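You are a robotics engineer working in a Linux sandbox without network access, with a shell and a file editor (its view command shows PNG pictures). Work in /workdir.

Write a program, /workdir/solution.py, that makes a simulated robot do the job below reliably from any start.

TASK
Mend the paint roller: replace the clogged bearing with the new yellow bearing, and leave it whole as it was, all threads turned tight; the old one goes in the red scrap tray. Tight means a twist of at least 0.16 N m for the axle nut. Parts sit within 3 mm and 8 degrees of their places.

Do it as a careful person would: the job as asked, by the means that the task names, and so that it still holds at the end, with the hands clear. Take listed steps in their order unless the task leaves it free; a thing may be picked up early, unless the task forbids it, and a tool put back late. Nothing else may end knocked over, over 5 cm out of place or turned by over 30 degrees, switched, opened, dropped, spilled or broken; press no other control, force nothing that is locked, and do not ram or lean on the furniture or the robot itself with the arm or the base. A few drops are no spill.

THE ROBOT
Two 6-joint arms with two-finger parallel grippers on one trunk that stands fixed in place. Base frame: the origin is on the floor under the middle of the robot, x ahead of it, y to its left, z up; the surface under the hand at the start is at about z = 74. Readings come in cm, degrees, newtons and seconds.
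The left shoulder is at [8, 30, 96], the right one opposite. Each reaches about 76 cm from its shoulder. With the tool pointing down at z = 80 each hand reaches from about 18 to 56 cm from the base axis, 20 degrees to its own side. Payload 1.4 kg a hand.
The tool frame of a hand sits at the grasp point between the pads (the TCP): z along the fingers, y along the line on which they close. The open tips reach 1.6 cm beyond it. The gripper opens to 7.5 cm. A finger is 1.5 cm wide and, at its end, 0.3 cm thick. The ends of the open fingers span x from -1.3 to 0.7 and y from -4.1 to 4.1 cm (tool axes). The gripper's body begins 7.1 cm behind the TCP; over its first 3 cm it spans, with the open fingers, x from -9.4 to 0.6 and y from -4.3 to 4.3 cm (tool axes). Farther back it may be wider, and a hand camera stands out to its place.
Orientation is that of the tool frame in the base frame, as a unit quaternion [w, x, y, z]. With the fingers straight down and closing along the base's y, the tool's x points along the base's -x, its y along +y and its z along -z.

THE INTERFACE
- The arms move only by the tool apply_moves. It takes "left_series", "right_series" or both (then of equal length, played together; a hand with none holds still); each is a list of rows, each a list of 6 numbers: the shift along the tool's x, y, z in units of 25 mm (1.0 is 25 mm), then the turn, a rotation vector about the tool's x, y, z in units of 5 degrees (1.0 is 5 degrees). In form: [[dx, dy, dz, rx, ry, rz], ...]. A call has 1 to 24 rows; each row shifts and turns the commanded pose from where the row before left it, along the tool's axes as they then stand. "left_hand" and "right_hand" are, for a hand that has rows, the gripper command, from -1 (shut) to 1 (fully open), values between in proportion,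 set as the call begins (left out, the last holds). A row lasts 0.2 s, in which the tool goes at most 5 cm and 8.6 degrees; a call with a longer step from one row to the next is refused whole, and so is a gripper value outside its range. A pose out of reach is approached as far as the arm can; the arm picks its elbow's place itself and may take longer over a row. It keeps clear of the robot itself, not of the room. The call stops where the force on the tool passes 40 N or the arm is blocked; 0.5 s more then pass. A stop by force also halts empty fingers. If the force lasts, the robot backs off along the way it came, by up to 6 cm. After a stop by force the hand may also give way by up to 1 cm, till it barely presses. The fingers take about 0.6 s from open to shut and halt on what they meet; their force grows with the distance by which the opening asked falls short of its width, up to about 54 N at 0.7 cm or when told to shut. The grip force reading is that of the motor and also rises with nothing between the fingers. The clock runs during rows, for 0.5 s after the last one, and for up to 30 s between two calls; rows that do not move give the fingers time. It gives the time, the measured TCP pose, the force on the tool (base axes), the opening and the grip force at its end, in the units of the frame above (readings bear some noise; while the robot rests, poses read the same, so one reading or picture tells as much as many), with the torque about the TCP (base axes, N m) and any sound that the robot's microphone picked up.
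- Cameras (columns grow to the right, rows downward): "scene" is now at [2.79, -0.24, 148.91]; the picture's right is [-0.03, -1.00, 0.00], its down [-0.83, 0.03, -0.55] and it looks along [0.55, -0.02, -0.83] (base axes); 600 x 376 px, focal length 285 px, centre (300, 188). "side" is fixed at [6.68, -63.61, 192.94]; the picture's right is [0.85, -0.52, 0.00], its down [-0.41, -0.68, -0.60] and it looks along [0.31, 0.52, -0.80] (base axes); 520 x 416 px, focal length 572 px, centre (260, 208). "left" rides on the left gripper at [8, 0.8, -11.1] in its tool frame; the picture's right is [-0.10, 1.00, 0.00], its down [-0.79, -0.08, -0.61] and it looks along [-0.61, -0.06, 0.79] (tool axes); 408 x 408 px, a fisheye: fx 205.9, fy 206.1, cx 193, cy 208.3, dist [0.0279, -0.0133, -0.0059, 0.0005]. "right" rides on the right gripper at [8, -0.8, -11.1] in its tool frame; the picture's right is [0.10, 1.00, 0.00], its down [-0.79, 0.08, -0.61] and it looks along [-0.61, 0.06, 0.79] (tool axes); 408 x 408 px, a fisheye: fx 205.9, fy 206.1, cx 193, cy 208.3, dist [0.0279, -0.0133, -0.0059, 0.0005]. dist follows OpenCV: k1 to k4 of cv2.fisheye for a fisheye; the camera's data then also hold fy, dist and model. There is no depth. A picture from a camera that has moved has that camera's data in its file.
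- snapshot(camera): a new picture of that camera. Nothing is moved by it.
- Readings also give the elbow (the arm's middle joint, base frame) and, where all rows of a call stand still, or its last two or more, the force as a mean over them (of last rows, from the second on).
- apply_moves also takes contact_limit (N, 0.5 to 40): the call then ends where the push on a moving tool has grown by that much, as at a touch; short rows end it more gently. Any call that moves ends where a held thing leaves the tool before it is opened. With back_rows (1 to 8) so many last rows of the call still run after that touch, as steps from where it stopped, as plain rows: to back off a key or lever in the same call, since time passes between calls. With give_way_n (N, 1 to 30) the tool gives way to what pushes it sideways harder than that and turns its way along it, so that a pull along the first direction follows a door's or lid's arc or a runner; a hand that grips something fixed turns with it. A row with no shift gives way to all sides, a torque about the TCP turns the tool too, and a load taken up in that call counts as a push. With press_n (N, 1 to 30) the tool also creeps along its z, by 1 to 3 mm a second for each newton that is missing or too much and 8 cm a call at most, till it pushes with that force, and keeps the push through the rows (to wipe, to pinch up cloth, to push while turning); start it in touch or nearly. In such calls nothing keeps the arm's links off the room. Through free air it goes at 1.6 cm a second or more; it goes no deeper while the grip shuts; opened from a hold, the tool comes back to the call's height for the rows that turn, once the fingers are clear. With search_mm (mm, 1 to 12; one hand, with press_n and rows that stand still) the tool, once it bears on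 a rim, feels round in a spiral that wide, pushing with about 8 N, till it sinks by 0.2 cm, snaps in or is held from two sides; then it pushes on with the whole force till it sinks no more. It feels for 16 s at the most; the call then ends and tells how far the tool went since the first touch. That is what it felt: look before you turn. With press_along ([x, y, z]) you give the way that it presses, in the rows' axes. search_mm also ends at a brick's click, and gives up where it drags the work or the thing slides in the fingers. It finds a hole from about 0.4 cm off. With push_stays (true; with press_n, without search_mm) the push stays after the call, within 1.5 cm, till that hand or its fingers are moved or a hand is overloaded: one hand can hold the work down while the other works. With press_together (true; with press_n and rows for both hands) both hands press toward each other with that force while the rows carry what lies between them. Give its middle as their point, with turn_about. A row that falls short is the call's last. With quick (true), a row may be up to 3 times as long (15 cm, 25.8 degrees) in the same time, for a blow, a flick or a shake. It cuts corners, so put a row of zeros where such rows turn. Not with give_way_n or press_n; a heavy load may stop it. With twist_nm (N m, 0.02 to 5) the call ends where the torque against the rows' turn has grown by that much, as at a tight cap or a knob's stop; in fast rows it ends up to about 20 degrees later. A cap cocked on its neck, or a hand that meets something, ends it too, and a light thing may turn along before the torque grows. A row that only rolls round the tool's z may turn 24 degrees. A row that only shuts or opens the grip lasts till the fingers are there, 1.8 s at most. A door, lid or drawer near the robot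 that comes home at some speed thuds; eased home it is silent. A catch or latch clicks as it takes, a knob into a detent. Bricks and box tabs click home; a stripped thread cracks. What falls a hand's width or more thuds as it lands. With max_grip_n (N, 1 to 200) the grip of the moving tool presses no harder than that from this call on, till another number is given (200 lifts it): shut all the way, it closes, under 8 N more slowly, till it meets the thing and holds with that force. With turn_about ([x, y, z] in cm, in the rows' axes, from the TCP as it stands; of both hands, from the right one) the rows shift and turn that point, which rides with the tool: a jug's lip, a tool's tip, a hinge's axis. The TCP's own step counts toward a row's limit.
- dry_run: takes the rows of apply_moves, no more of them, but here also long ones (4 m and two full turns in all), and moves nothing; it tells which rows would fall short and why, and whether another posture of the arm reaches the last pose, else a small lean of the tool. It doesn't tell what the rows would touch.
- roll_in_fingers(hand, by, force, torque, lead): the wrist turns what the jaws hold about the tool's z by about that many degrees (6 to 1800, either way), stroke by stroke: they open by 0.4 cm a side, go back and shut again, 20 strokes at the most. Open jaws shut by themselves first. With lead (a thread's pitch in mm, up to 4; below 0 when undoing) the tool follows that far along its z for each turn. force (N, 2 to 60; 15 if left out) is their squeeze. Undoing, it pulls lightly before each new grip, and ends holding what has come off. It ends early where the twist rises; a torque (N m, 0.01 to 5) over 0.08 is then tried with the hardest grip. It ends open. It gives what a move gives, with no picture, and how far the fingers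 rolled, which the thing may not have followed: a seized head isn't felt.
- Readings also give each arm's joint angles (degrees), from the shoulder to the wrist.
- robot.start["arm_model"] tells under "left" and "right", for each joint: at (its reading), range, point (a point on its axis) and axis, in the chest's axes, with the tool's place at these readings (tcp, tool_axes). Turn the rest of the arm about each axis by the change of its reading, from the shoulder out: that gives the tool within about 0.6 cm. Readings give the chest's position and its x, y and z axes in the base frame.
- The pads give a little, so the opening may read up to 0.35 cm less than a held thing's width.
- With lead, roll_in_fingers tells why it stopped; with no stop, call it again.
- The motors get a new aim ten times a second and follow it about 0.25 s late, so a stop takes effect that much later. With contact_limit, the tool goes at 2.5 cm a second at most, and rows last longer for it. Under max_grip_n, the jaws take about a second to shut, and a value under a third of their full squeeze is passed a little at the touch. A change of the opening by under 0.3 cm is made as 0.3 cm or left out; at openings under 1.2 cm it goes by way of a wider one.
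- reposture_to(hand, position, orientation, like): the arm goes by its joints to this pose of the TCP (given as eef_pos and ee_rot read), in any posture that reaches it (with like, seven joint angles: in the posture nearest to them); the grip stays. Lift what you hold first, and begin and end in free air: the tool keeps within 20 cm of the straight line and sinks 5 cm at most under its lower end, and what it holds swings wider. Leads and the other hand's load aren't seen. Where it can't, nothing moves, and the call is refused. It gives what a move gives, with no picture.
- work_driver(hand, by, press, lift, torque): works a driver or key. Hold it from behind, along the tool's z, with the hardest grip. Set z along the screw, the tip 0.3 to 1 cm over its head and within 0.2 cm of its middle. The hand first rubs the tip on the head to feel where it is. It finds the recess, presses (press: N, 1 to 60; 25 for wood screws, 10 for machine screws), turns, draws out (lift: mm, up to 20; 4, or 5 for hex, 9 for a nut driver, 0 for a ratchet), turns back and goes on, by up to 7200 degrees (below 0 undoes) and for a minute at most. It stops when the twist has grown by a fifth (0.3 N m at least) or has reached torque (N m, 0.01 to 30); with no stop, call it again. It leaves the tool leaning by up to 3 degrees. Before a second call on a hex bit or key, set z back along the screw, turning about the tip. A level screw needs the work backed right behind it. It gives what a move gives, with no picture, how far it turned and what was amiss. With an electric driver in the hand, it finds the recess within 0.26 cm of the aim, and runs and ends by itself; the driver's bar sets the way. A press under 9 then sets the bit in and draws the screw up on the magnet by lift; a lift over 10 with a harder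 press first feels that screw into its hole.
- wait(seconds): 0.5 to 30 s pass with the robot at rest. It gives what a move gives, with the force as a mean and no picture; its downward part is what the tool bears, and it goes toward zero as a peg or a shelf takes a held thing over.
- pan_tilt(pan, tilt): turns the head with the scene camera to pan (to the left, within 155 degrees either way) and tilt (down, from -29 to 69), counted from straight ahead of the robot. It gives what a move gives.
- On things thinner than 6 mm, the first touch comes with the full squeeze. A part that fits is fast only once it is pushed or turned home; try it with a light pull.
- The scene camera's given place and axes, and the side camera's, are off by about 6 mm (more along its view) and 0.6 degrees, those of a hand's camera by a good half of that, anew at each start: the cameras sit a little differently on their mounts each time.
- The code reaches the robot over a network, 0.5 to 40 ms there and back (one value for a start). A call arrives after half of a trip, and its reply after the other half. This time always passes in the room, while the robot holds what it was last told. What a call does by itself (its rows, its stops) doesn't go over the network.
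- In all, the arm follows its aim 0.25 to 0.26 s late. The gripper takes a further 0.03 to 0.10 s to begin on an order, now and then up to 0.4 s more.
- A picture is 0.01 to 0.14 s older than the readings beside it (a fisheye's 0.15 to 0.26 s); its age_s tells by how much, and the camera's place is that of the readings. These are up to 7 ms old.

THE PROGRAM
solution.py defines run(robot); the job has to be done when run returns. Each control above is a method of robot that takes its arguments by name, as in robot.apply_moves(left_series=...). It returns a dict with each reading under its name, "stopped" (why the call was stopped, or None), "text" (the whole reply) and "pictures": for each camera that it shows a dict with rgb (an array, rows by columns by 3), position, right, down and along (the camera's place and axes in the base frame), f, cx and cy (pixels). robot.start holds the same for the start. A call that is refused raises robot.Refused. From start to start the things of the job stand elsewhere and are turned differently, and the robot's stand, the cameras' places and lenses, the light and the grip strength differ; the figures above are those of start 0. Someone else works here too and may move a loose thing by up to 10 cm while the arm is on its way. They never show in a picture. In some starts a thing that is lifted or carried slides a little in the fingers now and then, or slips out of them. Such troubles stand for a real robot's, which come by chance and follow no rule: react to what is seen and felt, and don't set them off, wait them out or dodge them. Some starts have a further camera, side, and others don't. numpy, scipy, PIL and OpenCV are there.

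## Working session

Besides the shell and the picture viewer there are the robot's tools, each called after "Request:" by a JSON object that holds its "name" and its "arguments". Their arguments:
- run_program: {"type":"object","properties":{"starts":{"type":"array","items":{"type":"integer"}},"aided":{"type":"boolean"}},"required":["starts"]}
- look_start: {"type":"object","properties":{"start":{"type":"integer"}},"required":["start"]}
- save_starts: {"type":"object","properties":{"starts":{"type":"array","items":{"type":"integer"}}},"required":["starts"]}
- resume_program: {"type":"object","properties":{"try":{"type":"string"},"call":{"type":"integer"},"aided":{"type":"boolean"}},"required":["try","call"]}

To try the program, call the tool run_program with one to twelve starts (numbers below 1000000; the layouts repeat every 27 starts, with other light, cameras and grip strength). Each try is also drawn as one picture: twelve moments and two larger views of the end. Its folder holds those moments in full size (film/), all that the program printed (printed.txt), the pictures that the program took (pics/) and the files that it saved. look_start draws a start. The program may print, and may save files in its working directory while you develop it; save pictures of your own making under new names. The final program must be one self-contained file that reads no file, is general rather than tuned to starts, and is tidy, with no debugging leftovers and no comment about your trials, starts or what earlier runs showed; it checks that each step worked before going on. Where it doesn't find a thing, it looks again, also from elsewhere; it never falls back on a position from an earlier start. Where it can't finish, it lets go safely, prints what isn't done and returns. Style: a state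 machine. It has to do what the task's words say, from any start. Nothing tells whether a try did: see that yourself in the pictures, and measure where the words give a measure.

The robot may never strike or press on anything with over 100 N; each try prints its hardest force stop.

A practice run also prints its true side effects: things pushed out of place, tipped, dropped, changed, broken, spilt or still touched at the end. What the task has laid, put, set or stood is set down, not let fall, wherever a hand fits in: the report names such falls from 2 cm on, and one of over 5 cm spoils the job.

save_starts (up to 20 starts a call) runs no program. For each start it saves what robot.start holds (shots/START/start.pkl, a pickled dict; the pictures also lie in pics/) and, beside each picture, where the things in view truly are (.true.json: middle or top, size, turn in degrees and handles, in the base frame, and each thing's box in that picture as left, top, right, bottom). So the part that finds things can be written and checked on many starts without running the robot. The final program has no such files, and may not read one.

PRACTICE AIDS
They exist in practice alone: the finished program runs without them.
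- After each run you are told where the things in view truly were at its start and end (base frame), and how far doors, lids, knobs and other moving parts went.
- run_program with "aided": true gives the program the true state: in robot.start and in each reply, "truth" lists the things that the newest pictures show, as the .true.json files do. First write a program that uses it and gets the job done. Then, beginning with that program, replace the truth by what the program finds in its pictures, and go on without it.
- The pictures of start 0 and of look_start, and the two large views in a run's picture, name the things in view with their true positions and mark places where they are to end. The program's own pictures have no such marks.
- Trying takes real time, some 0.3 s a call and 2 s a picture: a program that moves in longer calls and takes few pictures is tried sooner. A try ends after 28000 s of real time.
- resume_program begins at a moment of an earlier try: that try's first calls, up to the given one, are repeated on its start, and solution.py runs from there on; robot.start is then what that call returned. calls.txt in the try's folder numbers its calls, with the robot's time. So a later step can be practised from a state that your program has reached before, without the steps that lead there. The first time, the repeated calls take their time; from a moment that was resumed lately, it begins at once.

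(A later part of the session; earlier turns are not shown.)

```bash
cd /workdir; cat src/f_job.py
```

```text
# ---------------------------------------------------------------- the job

THREAD = 0.87                    # how far the nut rises till it is off
STROKE = 150.0                   # the wrist's turn, in degrees, between two grips of the nut
RISE = 0.15 * STROKE / 360       # the nut's way in a stroke
TIGHT, TIGHT_ENOUGH = 0.34, 0.28       # twists as they are read, with up to 0.1 N m of the wrist's own friction
CENTRED = 0.17                   # how far from the axle the sleeve may be seen
MOST_TROUBLES = 12


class Job:
    """The state machine: each state is a method that returns the next one."""

    def __init__(self, robot):
        self.link, self.bench = Link(robot), Bench()
        self.hands = [Hand(self.link, side, self.bench) for side in ("left", "right")]
        self.hand = None                   # the one that works on the roller
        self.threaded, self.tight, self.twist, self.rounds = True, False, 0.0, 0
        self.misplaced = None              # a part on the axle that has to be put on anew
        self.reserved = {}
        self.entry = None                  # where, from the plate's middle, parts have been found to go on the axle

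    def run(self):
        state, troubles = self.survey, 0
        while state:
            try:
                state = state()
            except (Trouble, np.linalg.LinAlgError) as trouble:
                print(f"Trouble: {trouble}.")
                troubles += 1
                state = self.recover if troubles <= MOST_TROUBLES else self.give_up

    def choose(self):
        """Picks the next step by what is on the axle."""
        bench = self.bench
        if bench.stack != bench.mended[:len(bench.stack)] or self.misplaced in bench.stack:
            return self.unscrew if bench.stack[-1] is bench.nut else self.take_off
        if bench.stack != bench.mended:
            return self.put_on
        if not self.tight:
            return self.screw_on
        return self.finish if bench.in_tray else self.scrap

    # -- finding things

    def survey(self):
        for hand in self.hands:
            hand.stand_by()
        for pan, tilt in ((0, 55), (-30, 58), (30, 58), (-60, 58), (60, 58), (0, 40)):
            self.link.call("pan_tilt", pan=pan, tilt=tilt)
            self.link.call("wait", seconds=0.5)
            view = self.link.view("scene")
            board = find_board(view, lambda pose: sum((hand.body(pose) for hand in self.hands), []))
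            if board:
                break
        else:
            raise Trouble("the work board is nowhere in sight")
        for hand in self.hands:
            hand.board = board
        view.pose = board.inv @ view.pose
        add_tints(view, [solid for hand in self.hands for solid in hand.body(board)], [])
        self.bench.tray = find_tray(view, [])
        self.hand = max(self.hands, key=lambda hand: hand.plan_grasp(self.bench.nut)[1])
        self.use(self.hand)
        return self.search

    def use(self, hand):
        """Gets the other hand out of the way, and this one ready."""
        for other in self.hands:
            if other is not hand:
                other.park()
        hand.state[hand.PLATE] = self.hand.state[hand.PLATE]
        if not hand.calibrated:
            hand.calibrate(np.zeros(3) if hand is self.hand else np.array([4.0, -44.0, 0.0]))
        return hand

    def lookouts(self):
        """Views of the board, one after another, from more and more places."""
        for roll in (0, 60, -60):
            for y in (-14, -28, 0, 14):
                yield self.hand, self.use(self.hand).overlook(np.array([4.0, y, 0.0]), roll)
        for hand in self.hands:
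            if hand is not self.hand:
                for y in (-28, -42):
                    yield hand, self.use(hand).overlook(np.array([4.0, y, 0.0]))

    def search(self):
        """Finds the parts whose places are not known."""
        lost = [part for part in self.bench.parts if part.pose is None]
        for hand, view in self.lookouts() if lost else ():
            for part in lost:
                part.pose = part.pose or hand.spot(part, view)
            if all(part.pose for part in lost):
                break
        for part in lost:
            if part.pose is None:
                raise Trouble(f"the {part.name} is nowhere in sight")
        return self.choose if self.reserved else self.reserve

    def seen_on_axle(self, part):
        """Looks from above, from up to three sides, whether a part is the top one on the axle."""
        hand, bench = self.use(self.hand), self.bench
        heights = [part.pose.p[2] if part.pose else part.seat + THREAD * (part is bench.nut)]
        for roll in (0, 50, -50):
            view, sights = hand.overlook(np.zeros(3), roll), []
            for height in (part.seat, HUB_TOP) if part is bench.sleeve else heights:
                part.pose = upright(*hand.plate.p[:2], height)
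                sights.append((hand.measure(part, view, 0.13), part.pose))
            agreement, part.pose = max(sights, key=lambda sight: sight[0])
            if agreement:
                if part is bench.sleeve and part.pose.p[2] > part.seat:
                    self.misplaced = part
                return True
        part.pose = None
        return False

    def inspect(self):
        """Checks what is known against fresh views: a part may have been moved, or have fallen on the axle."""
        bench, stack = self.bench, self.bench.stack
        self.use(self.hand).doubt_plate()
        self.hand.overlook(np.zeros(3))
        for part in stack:
            part.pose = upright(*self.hand.plate.p[:2], part.pose.p[2])
        for part in bench.parts:
            if part.pose is None and len(stack) < 4 and part.seat == bench.mended[len(stack)].seat and self.seen_on_axle(part):
                stack.append(part)
                self.threaded = part is bench.nut
        while stack and not self.seen_on_axle(stack[-1]):
            stack.pop()
            self.tight = False
        for y in (12.0, -14.0):
            loose = [part for part in bench.parts if part.pose and part not in stack and part.pose.p[1] * y > 0
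                     and not (part is bench.clogged and bench.in_tray)]
            view = loose and self.hand.overlook(np.array([4.0, y, 0.0]))
            for part in loose:
                if not self.hand.measure(part, view):
                    part.pose = None
        return self.search

    # -- when something has gone wrong

    def empty(self, hand):
        """Sets down what a hand holds, or notes that it is gone, and lifts the hand clear."""
        bench, part = self.bench, hand.held
        if part and hand.grips(part):
            if hand.from_axle(hand.pose @ hand.grip) < 2:
                self.lift_clear(hand)
            return self.put_aside(hand)
        if part:
            part.pose = hand.held = None
            bench.stack = [other for other in bench.stack if other is not part]
        if hand.opening == 0:
            hand.release(max(hand.width + 1.0, part.opening if part else 0))
        below = ABOVE_AXLE + 2 - hand.pose.p[2]
        if hand.calibrated and below > 0:
            with suppress(Trouble):
                hand.move(hand.pose.shifted((below if hand.from_axle(hand.pose) < 3.5 else 3) * UP), speed=0.8)

    def recover(self):
        if self.hand is None or not self.hand.calibrated:
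            return self.survey
        if self.threaded and self.hand.held is self.bench.nut:
            self.hand.held = None
        for hand in self.hands:
            self.empty(hand)
        return self.inspect

    def give_up(self):
        bench = self.bench
        for hand in self.hands if self.hand else ():
            for step in (self.empty, Hand.lower_and_open, Hand.park):
                with suppress(Trouble, np.linalg.LinAlgError):
                    step(hand)
        undone = [f"the {part.name} is not on the axle" for part in bench.mended if part not in bench.stack]
        undone += ["the nut is not tightened"] * (not self.tight) + ["the clogged bearing is not in the tray"] * (not bench.in_tray)
        print("Not done:", "; ".join(undone) or "the hands are not parked")

    # -- loose parts

    def room_at(self, spots, part):
        """The share that spots have of the room that a part needs; the hand needs much of it beside tall things."""
        bench = self.bench
        things = [(self.hand.plate((x, 0, 0)), 2.0, 4.0 if x and part.wall else 9.0) for x in range(0, 20, 3)]
        things += [(bench.tray.p, 8.0, 3.5)] if bench.tray else []
        for other in bench.parts:
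            place = self.reserved.get(other) if other in bench.stack else other.pose and other.pose.p
            if other is not part and place is not None:
                together = {part, other} in ({bench.sleeve, bench.new}, {bench.sleeve, bench.clogged})
                things.append((place, other.radius, 9.0 if together else 3.5))
        return np.min([(np.linalg.norm((spots - place)[:, :2], axis=1) - radius - part.radius) / gap
                       for place, radius, gap in things], axis=0)

    def spots_for(self, hand, part, grip, receiver, lean):
        """The places that a hand, and then a receiver with that lean, can reach; the best first.

        Pale parts stay on the board, as they are hard to see on the table.
        """
        spots = level_grid((BOARD[0] + 3, 15, -44, PLATE[2] - 3.9), 1.0).reshape(-1, 3)
        spots = spots[spots[:, 0] > BOARD[0] + 1 + part.pieces[0][0]]
        if part.colour in (golden, black):
            spots = np.vstack([spots, level_grid(BARE_TABLE, 1.0, TABLE_TOP).reshape(-1, 3)])
        spare = hand.span(grip) - hand.distance(spots)
        spots, spare = spots[spare > 0], spare[spare > 0]
        later = receiver.span(part.grip(lean)) - receiver.distance(spots)
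        if receiver is hand:
            cost = np.linalg.norm(spots, axis=1) / 80 + 1.0 * (later < 0)
        else:
            cost = np.maximum(hand.distance(spots), receiver.distance(spots)) / 80 + 0.25 * (later < 0)
        strain = np.clip(1 - np.minimum(spare, abs(later)) / 3, 0, 1)          # a stretched arm is less exact
        room = self.room_at(spots, part)
        return spots[np.argsort(cost + 0.25 * strain - np.minimum(room, 1.0) + 9 * (room < 0.25))]

    def receiver_of(self, part):
        """The hand that will pick a part up again, and its lean."""
        return (self.scrapper(), 30) if part is self.bench.clogged else (self.hand, part.lean)

    def reserve(self):
        """Shares out the room on the board among the parts that will come off."""
        for part in self.bench.stack * 4:
            for spot in self.spots_for(self.hand, part, part.grip(), *self.receiver_of(part))[:1]:
                self.reserved[part] = spot
        return self.choose

    def put_aside(self, hand, *receiver_and_lean):
        """Sets the held part down on the best place that the hand, and then its receiver, get well at."""
        part = hand.held
        receiver, lean = receiver_and_lean or self.receiver_of(part)
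        spots = self.spots_for(hand, part, hand.grip, receiver, lean)
        spots = spots[self.room_at(spots, part) > 0.15][:80]
        for least, for_receiver in ((0.4, True), (0.05, True), (0.05, False)):
            for spot in spots:
                if hand.plan_release(part, spot, hand.grip)[1] > least:
                    if not for_receiver or receiver.plan_release(part, spot, part.grip(lean))[1] > least:
                        return hand.set_down(spot)
        raise Trouble(f"there is no free place for the {part.name}")

    def fetch(self, part, hand, leans):
        """Picks up a loose part; if that hand does not get well at it, it is first moved nearer."""
        for enough in (0.3, 0.15, 0.0):
            lean, score = hand.best_lean(part, leans)
            farther = (30, 40) if part.wall else (10, 25, 40)
            options = [(*h.best_lean(part, (part.lean, *farther)), h) for h in (hand, *self.hands) if score < enough]
            other_lean, other_score, helper = max(options or [(lean, score, hand)], key=lambda option: min(option[1], 0.3))
            if score >= max(min(enough, other_score - 0.05), 0):
                return self.use(hand).pick_up(part, lean)
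            self.use(helper).pick_up(part, other_lean)
            self.put_aside(helper, hand, leans[-1])
        raise Trouble(f"the {part.name} cannot be brought within reach")

    # -- the nut

    def at_nut(self, angle, rise=0.0):
        """The tool's pose on the nut, at an angle from the middle of the wrist's range."""
        nut = self.bench.nut
        return upright(*nut.pose.p + rise * UP, self.hand.outward(nut.pose.p) + angle) @ nut.grip().inv

    def turn_wrist(self, to, rise=(0.0, 0.0), step=7.5, **options):
        """Turns the hand about the nut to an angle, in rows of `step` degrees, going from one height to another."""
        hand = self.hand
        now = wrapped(heading_of(hand.tool_at(hand.aim)) - hand.outward(self.bench.nut.pose.p))
        hand.move(*[self.at_nut(*row) for row in np.linspace((now, rise[0]), (to, rise[1]), int(abs(to - now) / step) + 2)],
                  speed=2.7, **options)

    def regrip_nut(self, angle, force=HARD_GRIP):
        hand, nut = self.hand, self.bench.nut
        hand.set_opening(nut.width + 1.3)
        self.turn_wrist(angle, (0.5, 0.5))
        hand.move(self.at_nut(angle, 0.1), speed=0.2, rest=0)
        hand.settle(self.at_nut(angle), 0.12, 0.1)
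        hand.shut(force)
        if not hand.grips(nut):
            raise Trouble("the fingers missed the nut")

    def measure_nut(self):
        """Corrects the nut's place by sight; returns its height over its seat, by its parallax against the end bearing."""
        hand, nut, below = self.hand, self.bench.nut, self.bench.end_bearing
        view, z = hand.look(), nut.pose.p[2]
        if hand.measure(below, view):
            pose, agreement, _ = nut.fit(view, upright(*below.pose.p[:2], z), (0.04, 0.04, 0.4, 0.3, 0.3), [])
            z = pose.p[2] if agreement > 0.6 else z
        nut.pose.p[2] = np.clip((nut.pose.p[2] + z) / 2, nut.seat, nut.seat + THREAD + 0.1)
        hand.measure(nut, view)
        return z - nut.seat

    def nut_is_free(self):
        """A light pull tells whether the nut has left its thread."""
        hand = self.hand
        tool, before = hand.tool_at(hand.aim), hand.pose.p[2]
        hand.move(tool.shifted(0.7 * UP), speed=0.4)
        free = hand.pose.p[2] - before > 0.3
        if not free:
            hand.move(tool)
        return free

    def unscrew(self):
        hand, nut = self.hand, self.bench.nut
        self.threaded, self.tight = True, False
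        hand.approach(nut)
        for count in range(36):
            self.regrip_nut(-STROKE / 2)
            self.turn_wrist(STROKE / 2, (0, RISE))
            nut.pose = nut.pose.shifted(RISE * UP)
            if nut.pose.p[2] > nut.seat + THREAD + 0.03 and count % 2 == 0:
                nut.pose.p[2] = nut.seat + THREAD + 0.04
                hand.hold(nut)
                if self.nut_is_free():
                    self.threaded = False
                    return self.set_aside
                hand.held = None
            if count % 4 == 3:
                self.measure_nut()
        raise Trouble("the nut does not come off")

    def screw_on(self):
        """Runs the nut down to its seat, stroke by stroke, in a light grip that slips before the twist gets high."""
        hand, nut = self.hand, self.bench.nut
        self.threaded, spare = True, 2
        if hand.held:
            hand.held, nut.pose = None, upright(*nut.pose.p[:2], nut.seat + THREAD - 0.1)
        else:
            hand.approach(nut)
            self.regrip_nut(STROKE / 2, LIGHT_GRIP)
        for count in range(26):
            watch = {"step": 5.0, "twist_nm": 0.25} if nut.pose.p[2] < nut.seat + 0.15 else {}
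            try:
                self.turn_wrist(-STROKE / 2, (-0.1, -0.1 - RISE), **watch)
            except Stopped:
                break
            spare -= nut.pose.p[2] < nut.seat + RISE
            nut.pose.p[2] = max(nut.pose.p[2] - RISE, nut.seat)
            if spare < 0 or (watch and hand.reading("ft_torque")[2] > 0.22):
                break
            if count % 2 == 0:
                self.measure_nut()
            self.regrip_nut(STROKE / 2, LIGHT_GRIP)
        return self.tighten

    def tighten(self):
        """Turns the nut degree by degree till the twist is there; the fingers may roll over its corners on the way."""
        hand, nut, self.twist = self.hand, self.bench.nut, 0.0
        hand.release(nut.width + 1.3)
        hand.move(hand.pose.shifted(0.6 * UP), speed=0.3)
        self.measure_nut()
        self.regrip_nut(20)
        for angle in range(19, -27, -1):
            self.turn_wrist(angle)
            self.twist = max(self.twist, hand.reading("ft_torque")[2])
            if self.twist > TIGHT:
                break
        hand.let_go(nut, nut.pose)
        if self.twist < TIGHT_ENOUGH:
            self.rounds += 1
            if self.rounds % 5 == 0:
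                raise Trouble("the nut does not get tight")
        elif self.measure_nut() > 0.4:
            self.misplaced = nut
            raise Trouble("the nut has jammed above its seat")
        else:
            self.tight = True
            return self.centre_sleeve
        return self.choose

    def centre_sleeve(self):
        """The sleeve has play round the core: where it is seen off the axle, a soft pinch moves it back."""
        hand, sleeve, nut = self.hand, self.bench.sleeve, self.bench.nut
        for _ in range(3):
            view = hand.look()
            if not (hand.measure(nut, view) and hand.measure(sleeve, view)):
                raise Trouble("the sleeve or the nut is not seen on the axle")
            x, y, _ = sleeve.pose.p - nut.pose.p
            if np.hypot(x, y) < CENTRED:
                break
            angle = (np.degrees(np.arctan2(y, x)) - hand.outward(nut.pose.p)) % 180 - 90
            hand.set_opening(7.5)
            self.turn_wrist(angle, (2.5, 2.5))
            hand.move(self.at_nut(angle, -3.5), speed=0.6)
            hand.settle(self.at_nut(angle, -3.6), 0.06, 0.3)
            hand.shut(SOFT_GRIP)
            hand.release(7.5)
            hand.move(self.at_nut(angle, 2.5), speed=0.8)
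        return self.choose

    # -- taking the roller apart

    def take_off(self):
        part = self.bench.stack[-1]
        self.hand.take(part, higher=0.2 if part is self.bench.end_bearing else 0.0)
        return self.set_aside

    def lift_clear(self, hand):
        """Lifts the held part along the axle till it is seen above it."""
        part, heading = hand.held, heading_of(hand.pose)
        if part.wall and (hand.pose @ hand.grip).p[2] < HUB_TOP:
            hand.carry(upright(*hand.plate.p[:2], HUB_TOP + 2, heading), 0.4)
            hand.held_pose()
        for _ in range(3):
            hand.carry(upright(*hand.plate.p[:2], ABOVE_AXLE, heading), 0.5)
            if hand.held_pose().p[2] > AXLE_TOP + 0.5:
                self.bench.stack = [other for other in self.bench.stack if other is not part]
                self.misplaced = None if part is self.misplaced else self.misplaced
                return
        raise Trouble(f"the {part.name} does not come off the axle")

    def set_aside(self):
        self.lift_clear(self.hand)
        self.put_aside(self.hand)
        return self.choose

    # -- putting it together

    def slip_over(self, place, edge, heading):
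        """Lowers the held part past an edge at that height; where it catches, it lifts and tries beside. Returns where."""
        hand = self.hand
        through = edge - (0.22 if hand.held is self.bench.nut else 0.4)
        for count in range(28):
            spot = place + 0.07 * np.sqrt(count) * np.array([np.cos(2.4 * count), np.sin(2.4 * count)])
            if hand.tap(upright(*spot, edge, heading), 1.0 if hand.held.wall else 0.8) < through:
                return spot
        raise Trouble(f"the {hand.held.name} does not go on")

    def put_on(self):
        """Fetches the next part and threads it on the axle; the sleeve also has to go over the bearing's hub."""
        hand, bench = self.hand, self.bench
        part = bench.mended[len(bench.stack)]
        self.fetch(part, hand, (part.lean,))
        heading, score = hand.plan_axle(part, hand.grip)
        if score < 0:
            raise Trouble(f"the {part.name} lies badly in the fingers")
        hand.travel(upright(*hand.plate.p[:2], ABOVE_AXLE, heading) @ hand.grip.inv)
        hand.held_pose()
        place = hand.plate.p[:2]
        if part is bench.sleeve:
            place = upright(*place, 0, heading)(-CORE)[:2]
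            hand.align(upright(*place, AXLE_TOP + 1.0, heading), 0.3, 2)
            hand.carry(upright(*place, HUB_TOP + 1.2, heading))
            hand.held_pose()
            self.slip_over(place, HUB_TOP, heading)
        else:
            if self.entry is None:
                self.entry = 0.1 * unit((hand.shoulder - hand.plate.p)[:2])
            self.entry = self.slip_over(place + self.entry, AXLE_TOP, heading) - place
        bench.stack.append(part)
        return self.screw_on if part is bench.nut else self.seat

    def seat(self):
        """Lowers the held part to its seat, lets go, and checks that it sits there.

        The core may stick on a hub, short of its seat; the end bearing, which the axle guides, then presses it home.
        """
        hand, bench, part = self.hand, self.bench, self.hand.held
        goal = upright(*hand.plate.p[:2], part.seat, heading_of(hand.pose))
        if part is bench.sleeve:
            goal = goal @ Pose(-CORE / 2)
        above, short = (0.9, 0.3) if part is bench.end_bearing else (0.4, 0.85)
        for _ in range(3):
            hand.carry(goal.shifted((above + 0.2) * UP), 0.4)
            hand.align(goal.shifted(above * UP), 0.1, 2)
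            hand.carry(goal.shifted(-0.35 * UP), 0.2)
            if part is bench.end_bearing and hand.held_pose().p[2] > part.seat + 0.2:
                hand.press(goal)
            if hand.held_pose().p[2] < part.seat + short:
                break
        else:
            self.misplaced = bench.sleeve if part is bench.end_bearing else None
            raise Trouble(f"the {part.name} does not get down to its seat")
        hand.let_go(part, goal)
        if not hand.measure(part, hand.look()):
            raise Trouble(f"the {part.name} is not seen on its seat")
        return self.choose

    # -- the scrap

    def scrapper(self):
        """The hand that is nearer to the tray."""
        tray = self.bench.tray.p if self.bench.tray else np.array([9.0, BOARD[2], 0.0])
        return min(self.hands, key=lambda hand: hand.distance(tray))

    def locate_tray(self, hand):
        bench = self.bench
        point = bench.tray.p if bench.tray else np.array([9.0, BOARD[2] + 8, 0.0])
        for roll, y in ((0, 0), (50, 0), (-50, 0), (0, 12)):
            tray = find_tray(hand.overlook(point + (0, y, 0), roll), hand.solids(bench.tray))
            if tray:
                bench.tray = tray
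                return
        raise Trouble("the scrap tray is nowhere in sight")

    def tray_is_there(self, hand):
        view, ring = hand.look(), self.bench.tray(4 * circle(30) + TRAY_FLOOR * UP)
        ring = ring[view.sees(ring, hand.solids(self.bench.tray))]
        return len(ring) > 0 and view.look_up(red(*view.tints), view.project(ring)).mean() > 0.75

    def lay_in_tray(self, hand):
        bench = self.bench
        self.fetch(bench.clogged, hand, (10, 25, 35))
        for _ in range(3):
            hand.bring_over(bench.tray(TRAY_FLOOR * UP))
            if self.tray_is_there(hand):
                break
            self.locate_tray(hand)
        hand.set_down(bench.tray(TRAY_FLOOR * UP), 0.15)

    def scrap(self):
        bench, hand = self.bench, self.scrapper()
        for _ in range(3):
            self.locate_tray(self.use(hand))
            bench.in_tray = inset(TRAY, bench.tray.inv(bench.clogged.pose.p)) > bench.clogged.radius
            if bench.in_tray:
                return self.choose
            self.lay_in_tray(hand)
        raise Trouble("the clogged bearing is not seen in the tray")

    def finish(self):
        for hand in self.hands:
            hand.park()
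        print(f"Done: the roller is whole with its new bearing, its nut is tight ({self.twist:.2f} N m),",
              "and the clogged bearing is in the tray.")


def run(robot):
    Job(robot).run()
```

```bash
cd /workdir; cat src/c_parts.py; cat dev/ed.py; cat dev/build.sh; cat dev/st.sh; cat dev/summ.sh
```

```text
# ---------------------------------------------------------------- the roller's parts

AXLE_TOP, HUB_TOP = 15.25, 4.7
ABOVE_AXLE = AXLE_TOP + 1.5
TRAY, TRAY_HEIGHT, TRAY_FLOOR = (-5.0, 5.0, -5.0, 5.0), 2.2, 0.4
SEARCHED = (-20.0, 26.0, -69.0, 29.0)      # the board and the table round it
BARE_TABLE = (-5.0, 6.0, 11.0, 18.0)       # beside the board's near end
PAD = np.array([0.05, 0.0, 1.15])      # where the pads pinch a part, in the tool frame
WOOD = np.array([-0.18, -0.44, 4.85])      # about the board's tints
CORE = np.array([0.0, 0.17, 0.0])      # where the core lies in the sleeve while their walls are pinched together


def soft(x):
    return np.clip(0.5 + x, 0, 1)


def add_tints(view, solids, woods):
    """Gives a picture its pixels' greenness, blueness and brightness.

    They are logarithms, counted from those of the board's wood, which the list `woods` gathers for this camera.
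    """
    r, g, b = np.moveaxis(np.log(blur(view.rgb, 0.7) + 10), 2, 0)
    tints = np.stack([g - r, b - (r + g) / 2, (r + g + b) / 3], -1)
    spots = level_grid((-7, 24, -44, -6), 1.0).reshape(-1, 3)
    spots = spots[view.sees(spots, solids)]
    if len(spots) > 20:
        woods.append(np.median(view.look_up(tints, view.project(spots)), axis=0))
    view.tints = np.moveaxis(tints - np.median(woods or [WOOD], axis=0), 2, 0)


def golden(green, blue, light):
    yellow = soft((0.6 * np.minimum(light, 0) - 0.22 - blue) / 0.25)
    glint = soft((light - 0.35) / 0.2) * soft((0.15 - blue) / 0.1)
    return np.maximum(yellow, glint) * soft((green + 0.25) / 0.15)


def red(green, blue, light):
    return soft((-0.4 - green) / 0.2)


def black(green, blue, light):
    return soft((blue - 0.2) / 0.2) * soft((-0.3 - light) / 0.5)


def cream(green, blue, light):
    return soft((blue - 0.13) / 0.12) * soft((light + 0.35) / 0.4) * soft((0.46 - blue) / 0.14)


def grey(green, blue, light):
    return soft((blue - 0.13) / 0.12) * soft((light + 0.55) / 0.4)


class Part:
    """A stack of cylinders (radius, from, to) about a bore; its pose is that of the middle of its underside.

    seat: its height on the axle; pinch: the pads' height on it; width: the opening that is read on it;
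    lean: the hand's lean there; wall: for a tube that is pinched by its wall, how far that is from its middle.
    """

    def __init__(self, name, pieces, bore, colour, seat, pinch, width, lean, wall=0.0):
        self.name, self.pieces, self.bore, self.colour = name, pieces, bore, colour
        self.seat, self.pinch, self.width, self.lean, self.wall = seat, pinch, width, lean, wall
        self.radius, self.height = max(p[0] for p in pieces), max(p[2] for p in pieces)
        self.opening = width + (1.0 if wall else 2.1)
        self.slack = 0.12 if wall else 0.06            # how closely it has to be aimed
        self.pose = None
        self.flats = None              # where it has eight flats: a heading at which the fingers meet two of them
        self.tried = []                # the headings at which the fingers have gone for it since they last held it

    def solids(self, pose=None):
        return [Cylinder(pose or self.pose, *piece) for piece in self.pieces]

    def grip(self, lean=None):
        """Its pose in the tool frame when it is taken as planned."""
        lean = self.lean if lean is None else lean
        ahead = 0.012 * (lean - self.lean) if self.wall else 0.0       # keeps a slanting finger's middle in the bore
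        return Pose((ahead, self.wall, self.pinch) - tool_axes(0, lean) @ PAD, tool_axes(0, lean)).inv

    def edges(self, eye):
        """Its silhouette and the rim of its bore in its own frame: points, tangents and outward directions."""
        edges = []
        for radius, low, high in self.pieces:
            ring = circle(int(20 + 14 * radius))
            for z, up in ((low, -UP), (high, UP)):
                edges.append(np.hstack([radius * ring + z * UP, np.cross(UP, ring), ring + up]))
            if np.hypot(*eye[:2]) > radius:
                for side in (-1, 1):
                    angle = np.arctan2(eye[1], eye[0]) + side * np.arccos(radius / np.hypot(*eye[:2]))
                    out = np.array([np.cos(angle), np.sin(angle), 0])
                    line = line_points(radius * out + low * UP, radius * out + high * UP, int((high - low) / 0.3) + 1)
                    edges.append(np.hstack([line, np.tile(np.r_[UP, out], (len(line), 1))]))
        edges = np.vstack(edges)
        for solid in self.solids(Pose()):
            edges = edges[~solid.hides(edges[:, :3], eye, 9.0)]
        if not -0.5 < eye[2] < self.height + 0.5:
            ring = circle(int(10 + 14 * self.bore))
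            rim = self.bore * ring + (self.height if eye[2] > 0 else 0) * UP
            edges = np.vstack([edges, np.hstack([rim, np.cross(UP, ring), -ring])])
        return edges[:, :3], edges[:, 3:6], edges[:, 6:]

    def fit(self, view, guess, spread, solids, pivot=0.0):
        """Its pose in a picture, the share of its outline that agrees, and how well its colour does.

        The guess has that spread along its own axes, and about its x and y at the height `pivot`.
        """
        def pose_at(step):
            return guess @ Pose(step[:3] + pivot * UP, turn([step[3], step[4], 0])) @ Pose(-pivot * UP)

        def outline(step):
            pose = pose_at(step)
            points, tangents, outward = self.edges(pose.inv(view.pose.p))
            seen = view.sees(pose(points), solids)
            normals = view.normals(points, tangents, outward, pose.inv @ view.pose)[seen]
            return lambda s: view.project(pose_at(s)(points[seen])) + s[5] * normals, normals

        def fitted(inside):
            return fit_outline(view, outline, np.diag(np.r_[spread, 0.25] ** 2), inside, colours, 7, 3.0,
                               ((3, 1.2), (2, 0.6), (2, 0.4), (2, 0.4)))[::2]

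        likeness, colours = self.colour(*view.tints), blur(view.rgb, 0.6)
        step, agreement = fitted(likeness)
        if agreement < 0.7:
            step, agreement = max((step, agreement), fitted(None), key=lambda fit: fit[1])
        pixels_at, normals = outline(step)
        colour = view.look_up(likeness, pixels_at(step) - 2.5 * normals).mean() if len(normals) else 0.0
        return pose_at(step), agreement, colour

    def likely_places(self, view, solids):
        """Where a picture shows the part's colour in a patch of its size."""
        likeness, grid = self.colour(*view.tints), level_grid(SEARCHED, 0.5)
        grid[inset(BOARD, grid) < 0, 2] = TABLE_TOP
        maps = [level_map(view, likeness, grid + z * UP, solids) for z in np.linspace(0.5, self.height - 1, 4)]
        around = disc(self.radius + 2.5, 0.5) & ~disc(self.radius + 1.0, 0.5)
        level = np.mean(maps, axis=0)
        return peaks(mean_over(level, disc(self.radius, 0.5)) - mean_over(level, around), grid, 4, 0.25)


def convincing(agreement, colour):
    """Whether a fit has found its part; a glint may take most of the colour from one with a clear outline."""
    return agreement > 0.45 and colour > (0.15 if agreement > 0.7 else 0.35)


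def disc(radius, spacing):
    return np.linalg.norm(level_grid((-7, 7, -7, 7), spacing), axis=-1) <= radius


def peaks(score, grid, count, least):
    """The places of a map's highest peaks."""
    top = (score >= cv2.dilate(score, np.ones((9, 9), np.uint8))) & (score > least)
    return grid[top][np.argsort(-score[top])[:count]]


def level_map(view, image, grid, solids):
    """An image's values at the points of a grid; zero where they are hidden."""
    seen = view.sees(grid.reshape(-1, 3), solids).reshape(grid.shape[:2])
    return view.look_up(image, view.project(grid)) * seen


def find_tray(view, solids):
    """The scrap tray's pose in a picture, or None."""
    redness, grid = red(*view.tints), level_grid(SEARCHED, 0.5, TRAY_HEIGHT / 2)
    score = mean_over(level_map(view, redness, grid, solids), disc(TRAY[1], 0.5))
    for place in peaks(score, grid, 2, 0.5):
        def pose_at(step):
            return upright(*place[:2] + step[:2], 0, step[2])

        def outline(step):
            pose = pose_at(step)
            points, outward = slab_edges(TRAY, (0, TRAY_HEIGHT), 0.5, pose.inv(view.pose.p))
            seen = view.sees(pose(points), solids)
            normals = view.normals(points, np.cross(outward, UP), outward, pose.inv @ view.pose)[seen]
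            return lambda s: view.project(pose_at(s)(points[seen])) + (s[3] - 0.7) * normals, normals

        step, _, agreement = fit_outline(view, outline, np.diag([1.0, 1.0, 400.0, 0.25]), redness, blur(view.rgb, 0.6), 7, 3.0)
        if agreement > 0.45:
            return pose_at(step)


def circle(count):
    angles = np.arange(count) * 2 * np.pi / count
    return np.c_[np.cos(angles), np.sin(angles), np.zeros(count)]


def roller_parts():
    """The sleeve counts as one part with the core inside it: the fingers pinch both their walls."""
    bearing = ((2.3, 0, 0.5), (1.25, 0.5, 1.7))
    return (Part("clogged bearing", bearing, 0.45, grey, 3.0, 1.2, 2.4, -12),
            Part("new bearing", bearing, 0.45, golden, 3.0, 1.2, 2.4, -12),
            Part("sleeve", ((2.8, 0.3, 9.6), (2.5, 0, 9.9)), 1.92, cream, 3.5, 9.55, 1.3, 20, wall=2.1),
            Part("end bearing", ((1.25, 0, 0.6), (2.31, 0.6, 1.1)), 0.44, black, 12.9, 1.07, 4.42, 10),
            Part("nut", ((0.75, 0, 0.5), (1.31, 0.5, 1.5)), 0.4, golden, 14.0, 0.92, 2.55, 10))


def frame_solids(plate):
    """The roller's frame: axle, wire, handle and base plate."""
    along = plate @ Pose(HANDLE_HEIGHT * UP, turn([0, 90, 0]))
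    return [Cylinder(plate, 0.38, 0, AXLE_TOP), Cylinder(plate @ Pose((5.5, 0, 0)), 0.6, 0, 9.8), Cylinder(along, 1.8, 7, 20)]


def tray_walls(tray):
    return [Box(tray @ upright(0, 0, 0, heading), (TRAY[1] - 0.3, TRAY[2], 0), (TRAY[1], TRAY[3], TRAY_HEIGHT))
            for heading in (0, 90, 180, 270)]
def sub(f,a,b):
    s=open('/workdir/src/'+f).read(); assert s.count(a)==1,(f,a,s.count(a)); open('/workdir/src/'+f,'w').write(s.replace(a,b))
def cut(f,a,b,new):
    s=open('/workdir/src/'+f).read(); assert s.count(a)==1,(f,a,s.count(a)); i=s.index(a); j=s.index(b,i); open('/workdir/src/'+f,'w').write(s[:i]+new+s[j:])
#!/bin/bash
cd /workdir; cat src/*.py dev/harness.py "$@" > solution.py; python3 -m py_compile solution.py
cat /tmp/st[12].txt | cut -c1-3 | sort | uniq -c; cat /tmp/st[12].txt | grep -o "{[^}]*}" | grep -v "not where\|held thing" | sort | uniq -c | sort -rn; grep -h "^BAD" /tmp/st[12].txt | cut -c1-300
#!/bin/bash
cd /workdir; for d in runs/$1*; do echo "== $d: $(grep -c 'after tap' $d/out.txt) taps; $(grep -o '^\[[0-9]*\] \(unscrew\|take_off\|put_on\|seat\|screw_on\|tighten\|scrap\|finish\|search\|give_up\)' $d/out.txt | sed 's/\[//; s/\] \(...\).*/\1/' | tr '\n' ' ')"; grep "STOP\|SOUND\|Trouble\|Error\|Not done" $d/out.txt | grep -v "stopped in row.*torque grew" | cut -c1-130 | head -${2:-8}; done
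```

```bash
cd /workdir; cat dev/mock.py
```

```text
# mock.py START [fault ...]: runs the job's logic on ideal kinematics with a toy world (no pictures)
import sys,time,traceback
exec(open('/workdir/dev/lib.py').read())
def mock(n,faults=(),seed=None):
    rnd=np.random.default_rng(seed)
    S=pickle.load(open(f'/workdir/shots/{n}/start.pkl','rb'))
    T={t['name']:t for f in sorted(glob.glob(f'/workdir/shots/{n}/pics/*.true.json')) for t in json.load(open(f))['things']}
    B=true_board({'truth':list(T.values())})
    if seed is not None: B=B.nudged(np.r_[rnd.normal(0,.5,2),rnd.normal(0,.2),0,0,rnd.normal(0,.7)])
    W={p.name:upright(0,0,p.seat) for p in roller_parts()}; PT={p.name:p for p in roller_parts()}
    W['new bearing']=upright(*B.inv(T['new yellow bearing']['centre'])[:2],0) if 'new yellow bearing' in T else upright(2,-21,0)
    off={s:rnd.normal(0,1,6)*[.5,.5,.3,1.8,1.6,2.2]*(seed is not None) for s in('left','right')}
    class R:
        start=S; n=0; reply=dict(S); held={}; nut=0.0; on=True; lifts=0
        class Refused(Exception): pass
        K={s:Kinematics(S,s) for s in('left','right')}
        q={s:np.array(S[s+'_joint angles'])[REAL_JOINTS] for s in K}; c=dict(q); cmd={}
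        def wait(s,**k): return s.reply
        pan_tilt=reposture_to=wait
        def snapshot(s,camera): return dict(pictures=S['pictures'])
        def apply_moves(s,**k):
            s.n+=1; side='left' if 'left_series' in k else 'right'; K=s.K[side]; r=s.reply=dict(s.reply); r['stopped']=None
            tool=B.inv@K.pose(s.q[side]+off[side]); g=k.get(side+'_hand')
            if g is not None:
                if g>-1:
                    r[side+'_width']=(g+1)*3.75
                    if side in s.held:
                        nm,_=s.held.pop(side); p=W[nm].p
                        z=(14+min(s.nut,.87) if nm=='nut' else PT[nm].seat) if np.hypot(*p[:2])<1 else .4 if p[1]<-46 else 0 if inset(BOARD,p)>0 else -.9
                        if p[2]-z>.8: print('  FELL',nm,p)
                        W[nm]=upright(*p[:2]*(z<1)+(rnd.normal(0,.2,2) if seed is not None and z<=0 else 0),z)
                elif side not in s.held:
                    r[side+'_width']=0.0
                    for nm,p in W.items():
                        d=tool(PAD)-p.p
                        if abs(np.hypot(*d[:2])-PT[nm].wall)<.8 and abs(d[2]-PT[nm].pinch)<.55: s.held[side]=(nm,tool.inv@p); r[side+'_width']=PT[nm].width
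            r[side+'_ft_torque']=[0,0,0]
            for row in k[side+'_series']:
                assert np.linalg.norm(row[:3])<=2.001 and np.linalg.norm(row[3:])<=8.6/5+1e-3
                s.cmd[side]=s.cmd.get(side,K.pose(s.q[side]))@Pose(np.array(row[:3])*2.5,turn(np.array(row[3:])*5))
                s.c[side]=K.solve(s.cmd[side],s.c[side])[0]; f=Arm.FRICTION*.9; s.q[side]=np.clip(s.q[side],s.c[side]-f,s.c[side]+f)
                new=B.inv@K.pose(s.q[side]+off[side]); assert s.q[side][3]<88.5,s.q[side]
                if side in s.held:
                    nm,g=s.held[side]; was=W[nm].p[2]; W[nm]=new@g
                    if nm=='nut' and np.hypot(*W[nm].p[:2])<1 and W[nm].p[2]<15.8:
                        s.nut=min(s.nut+wrapped(heading_of(new)-heading_of(tool))*.15/360,.9)
                        if s.nut<.86: W[nm]=upright(0,0,14+max(s.nut,0))
                        if s.nut<0:
                            r[side+'_ft_torque']=[0,0,-s.nut*50]
                            if 'twist_nm' in k and -s.nut*50>.2: r['stopped']='torque grew'; s.cmd.pop(side); break
                    if was<PT[nm].seat*(np.hypot(*W[nm].p[:2])<1)+1.2<=W[nm].p[2]:
                        s.lifts+=1
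                        if f'drop{s.lifts}' in faults:
                            s.held.pop(side); p=W[nm].p; r[side+'_width']=0.0; r['stopped']='held thing left'; s.cmd.pop(side)
                            W[nm]=upright(0,0,14.87 if nm=='nut' else PT[nm].seat) if np.hypot(*p[:2])<1 else upright(p[0]+1,p[1]-1,0 if inset(BOARD,p+[1,-1,0])>0 else -.9); break
                tool=new
            P=K.pose(s.q[side]); x,y,z,w=Rotation.from_matrix(P.R).as_quat(); a=np.zeros(7); a[REAL_JOINTS]=s.q[side]
            r[side+'_eef_pos']=P.p; r[side+'_ee_rot']=[w,x,y,z]; r[side+'_joint angles']=a
            return r
    class V: pass
    def take_view(self,solids):
        self.state[:6]=off[self.side]; v=V(); v.tool=self.pose; v.pose=v.tool@self.mount; v.agreement=.9; return v
    def fit(self,view,guess,spread,solids=(),pivot=0):
        t=W[self.name]; ok=np.linalg.norm(t.p-guess.p)<.5+3*max(spread[:3]); return (Pose(t.p,turn(np.cross(guess.R[:,2],t.R[:,2])*57.3)@guess.R) if ok else guess),.9*ok,.9*ok
    Arm.take_view=take_view; Arm.calibrate_mount=lambda s:True; Part.fit=fit; Part.likely_places=lambda s,v,so:[W[s.name].p]
    G=globals(); G["add_tints"]=lambda *a:None; G['find_board']=lambda *a:B; G['find_tray']=lambda *a:upright(8,-51.5,0); Job.tray_is_there=lambda s,h:True
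    def settle(self,pose,within=0,height=0,tip=Pose(),tries=0):
        q=self.joints_for(pose@tip.inv)[0]; self.play([q]); r.q[self.side]=q; self.play([],1); self.aim=self.read_joints(); return np.zeros(6)
    Arm.settle=settle
    r=R(); job=Job(r); log=[]
    def shove(nm):
        for _ in range(200):
            a=rnd.uniform(0,7); p=W[nm].p+rnd.uniform(3,10)*np.array([np.cos(a),np.sin(a),0]); rad=PT[nm].radius
            if (inset(BOARD,p)>rad+.3 if p[2]>-.5 else inset(BOARD,p)<-rad-.5 and p[0]>-13+rad) and inset(PLATE,p)<-rad-1 and inset((3,13,-56.5,-46.5),p)<-rad-1 and all(np.linalg.norm((p-q.p)[:2])>rad+PT[k].radius+1 for k,q in W.items() if k!=nm):
                log.append(f'MOVED {nm[:3]} {p[0]:.1f},{p[1]:.1f}'); W[nm]=upright(*p); return
    G['print']=lambda *a,**k: log.append('{'+' '.join(map(str,a))[:70].replace('Trouble: ','').replace('the ','')+'}') if not str(a[0]).startswith('Done') else log.append('DONE')
    for name in('set_down','approach'):
        for h in job.hands:
            def wrap(f=getattr(h,name),name=name,h=h):
                def g(*a,**k):
                    if name=='set_down': log.append(f'{h.side[0]}:{h.held.name[:3]}>{a[0][0]:.0f},{a[0][1]:.0f}')
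                    elif f'move_{a[0].name[:3]}' in faults and a[0] not in job.bench.stack: faults.remove(f'move_{a[0].name[:3]}'); shove(a[0].name)
                    return f(*a,**k)
                return g
            setattr(h,name,wrap())
    t=time.time(); faults0=list(faults)
    try: job.run()
    except Exception: traceback.print_exc()
    del G['print']; print('OK ' if 'DONE' in log else 'BAD',n,seed,faults0,job.hand.side,r.n,'calls %.0fs'%(time.time()-t),' '.join(log),'|',' '.join('%.1f'%p.p[2] for p in W.values()))
HARD=(2,3,11,12,13,21,21,23,26)
if sys.argv[1]=='stress':
    starts=sorted(int(d.split('/')[-1]) for d in glob.glob('/workdir/shots/*'))
    for seed in (range(int(sys.argv[2]),int(sys.argv[3])) if ',' not in sys.argv[2] else [int(x) for x in sys.argv[2].split(',') if x]):
        g=np.random.default_rng(seed+10**6); n=g.choice(starts if g.random()<.5 else [n for n in starts if n%27 in HARD]); f=[]
        if g.random()<.85: f.append('move_'+g.choice(['new','sle','end','nut','clo']))
        if g.random()<.15: f.append('drop%d'%g.integers(1,12))
        mock(int(n),f,seed); sys.stdout.flush()
else:
    for a in sys.argv[1].split(','): mock(int(a),list(sys.argv[2:]))
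```

```bash
cd /workdir; for d in runs/045_start409 runs/047_start415 runs/047_start424 runs/047_start419 runs/047_start420; do echo "== $d"; cat $d/printed.txt | cut -c1-200 | head -12; done; grep -l "slipped\|left the tool" runs/0[3-4]*/printed.txt runs/0[3-4]*/out.txt 2>/dev/null | head -40; ls runs/047_start415
```

```text
== runs/045_start409
Trouble: the right arm was stopped: stopped in row 6 (right hand): the held thing left the tool; the commanded pose is now the measured one.
Done: the roller is whole with its new bearing, the nut is tight, and the clogged bearing is in the tray.
== runs/047_start415
Trouble: the left arm was stopped: stopped in row 5 (left hand): the held thing left the tool; the commanded pose is now the measured one.
Done: the roller is whole with its new bearing, its nut is tight (0.39 N m), and the clogged bearing is in the tray.
== runs/047_start424
Trouble: the left arm was stopped: stopped in row 8 (left hand): the held thing left the tool; the commanded pose is now the measured one.
Done: the roller is whole with its new bearing, its nut is tight (0.37 N m), and the clogged bearing is in the tray.
== runs/047_start419
Trouble: the left arm was stopped: stopped in row 13 (left hand): the held thing left the tool; the commanded pose is now the measured one.
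Trouble: apply_moves was refused: row 1 steps farther than a row can; nothing moved.
Trouble: apply_moves was refused: row 1 steps farther than a row can; nothing moved.
Trouble: apply_moves was refused: row 1 steps farther than a row can; nothing moved.
Trouble: apply_moves was refused: row 1 steps farther than a row can; nothing moved.
Trouble: apply_moves was refused: row 1 steps farther than a row can; nothing moved.
Trouble: apply_moves was refused: row 1 steps farther than a row can; nothing moved.
Trouble: the end bearing is nowhere in sight.
Trouble: the left hand cannot get at the end bearing.
Trouble: the end bearing is nowhere in sight.
Trouble: the left hand cannot get at the end bearing.
Trouble: the left hand cannot get at the end bearing.
== runs/047_start420
Trouble: the left arm was stopped: stopped in row 14 (left hand): the held thing left the tool; the commanded pose is now the measured one.
Trouble: the end bearing is nowhere in sight.
Trouble: the end bearing is nowhere in sight.
Trouble: the end bearing is nowhere in sight.
Trouble: the end bearing is nowhere in sight.
Trouble: the end bearing is nowhere in sight.
Trouble: the end bearing is nowhere in sight.
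Trouble: the end bearing is nowhere in sight.
Trouble: apply_moves was refused: row 1 steps farther than a row can; nothing moved.
Trouble: apply_moves was refused: row 1 steps farther than a row can; nothing moved.
Trouble: apply_moves was refused: row 1 steps farther than a row can; nothing moved.
Trouble: apply_moves was refused: row 1 steps farther than a row can; nothing moved.
runs/045_start409/printed.txt
runs/047_start415/printed.txt
runs/047_start419/printed.txt
runs/047_start420/printed.txt
runs/047_start424/printed.txt
runs/049_start420/printed.txt
runs/032_start27/out.txt
runs/032_start28/out.txt
runs/032_start33/out.txt
runs/032_start34/out.txt
runs/035_start40/out.txt
runs/035_start41/out.txt
runs/035_start44/out.txt
runs/035_start50/out.txt
runs/035_start57/out.txt
runs/035_start66/out.txt
runs/035_start67/out.txt
runs/036_start41/out.txt
runs/036_start44/out.txt
runs/036_start49/out.txt
runs/036_start53/out.txt
runs/036_start66/out.txt
runs/036_start93/out.txt
runs/043_start234/out.txt
runs/043_start236/out.txt
runs/043_start241/out.txt
runs/043_start278/out.txt
runs/044_start300/out.txt
runs/044_start304/out.txt
runs/044_start305/out.txt
runs/044_start310/out.txt
runs/044_start313/out.txt
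runs/044_start320/out.txt
runs/044_start322/out.txt
calls.txt
film
film.png
pics
printed.txt
solution.py
```

```bash
cd /workdir; for f in $(grep -l "slipped\|left the tool" runs/0[3-4]*/out.txt); do echo "== $f: $(grep -h 'Trouble' $f | grep 'slipped\|left the tool' | cut -c1-110 | head -3 | tr '\n' '|')"; done | grep Trouble; for d in 045_start409 047_start415 047_start424; do echo == $d; grep -n -i "held thing" runs/$d/calls.txt | cut -c1-260 | head; done; head -5 runs/047_start415/calls.txt | cut -c1-200
```

```text
== runs/035_start50/out.txt: [566] Trouble: the left arm was stopped: stopped in row 7 (left hand): the held thing left the tool; the comma|[1026] Trouble: the left arm was stopped: stopped in row 4 (left hand): the held thing left the tool; the comm|
== runs/043_start241/out.txt: [568] Trouble: the left arm was stopped: stopped in row 3 (left hand): the held thing left the tool; the comma|
== runs/044_start322/out.txt: [476] Trouble: the left arm was stopped: stopped in row 1 (left hand): the held thing left the tool; the comma|
== 045_start409
== 047_start415
== 047_start424
1 1.8 s apply_moves
2 4.1 s apply_moves
3 5.8 s apply_moves
4 8.2 s apply_moves
5 9.2 s pan_tilt
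```

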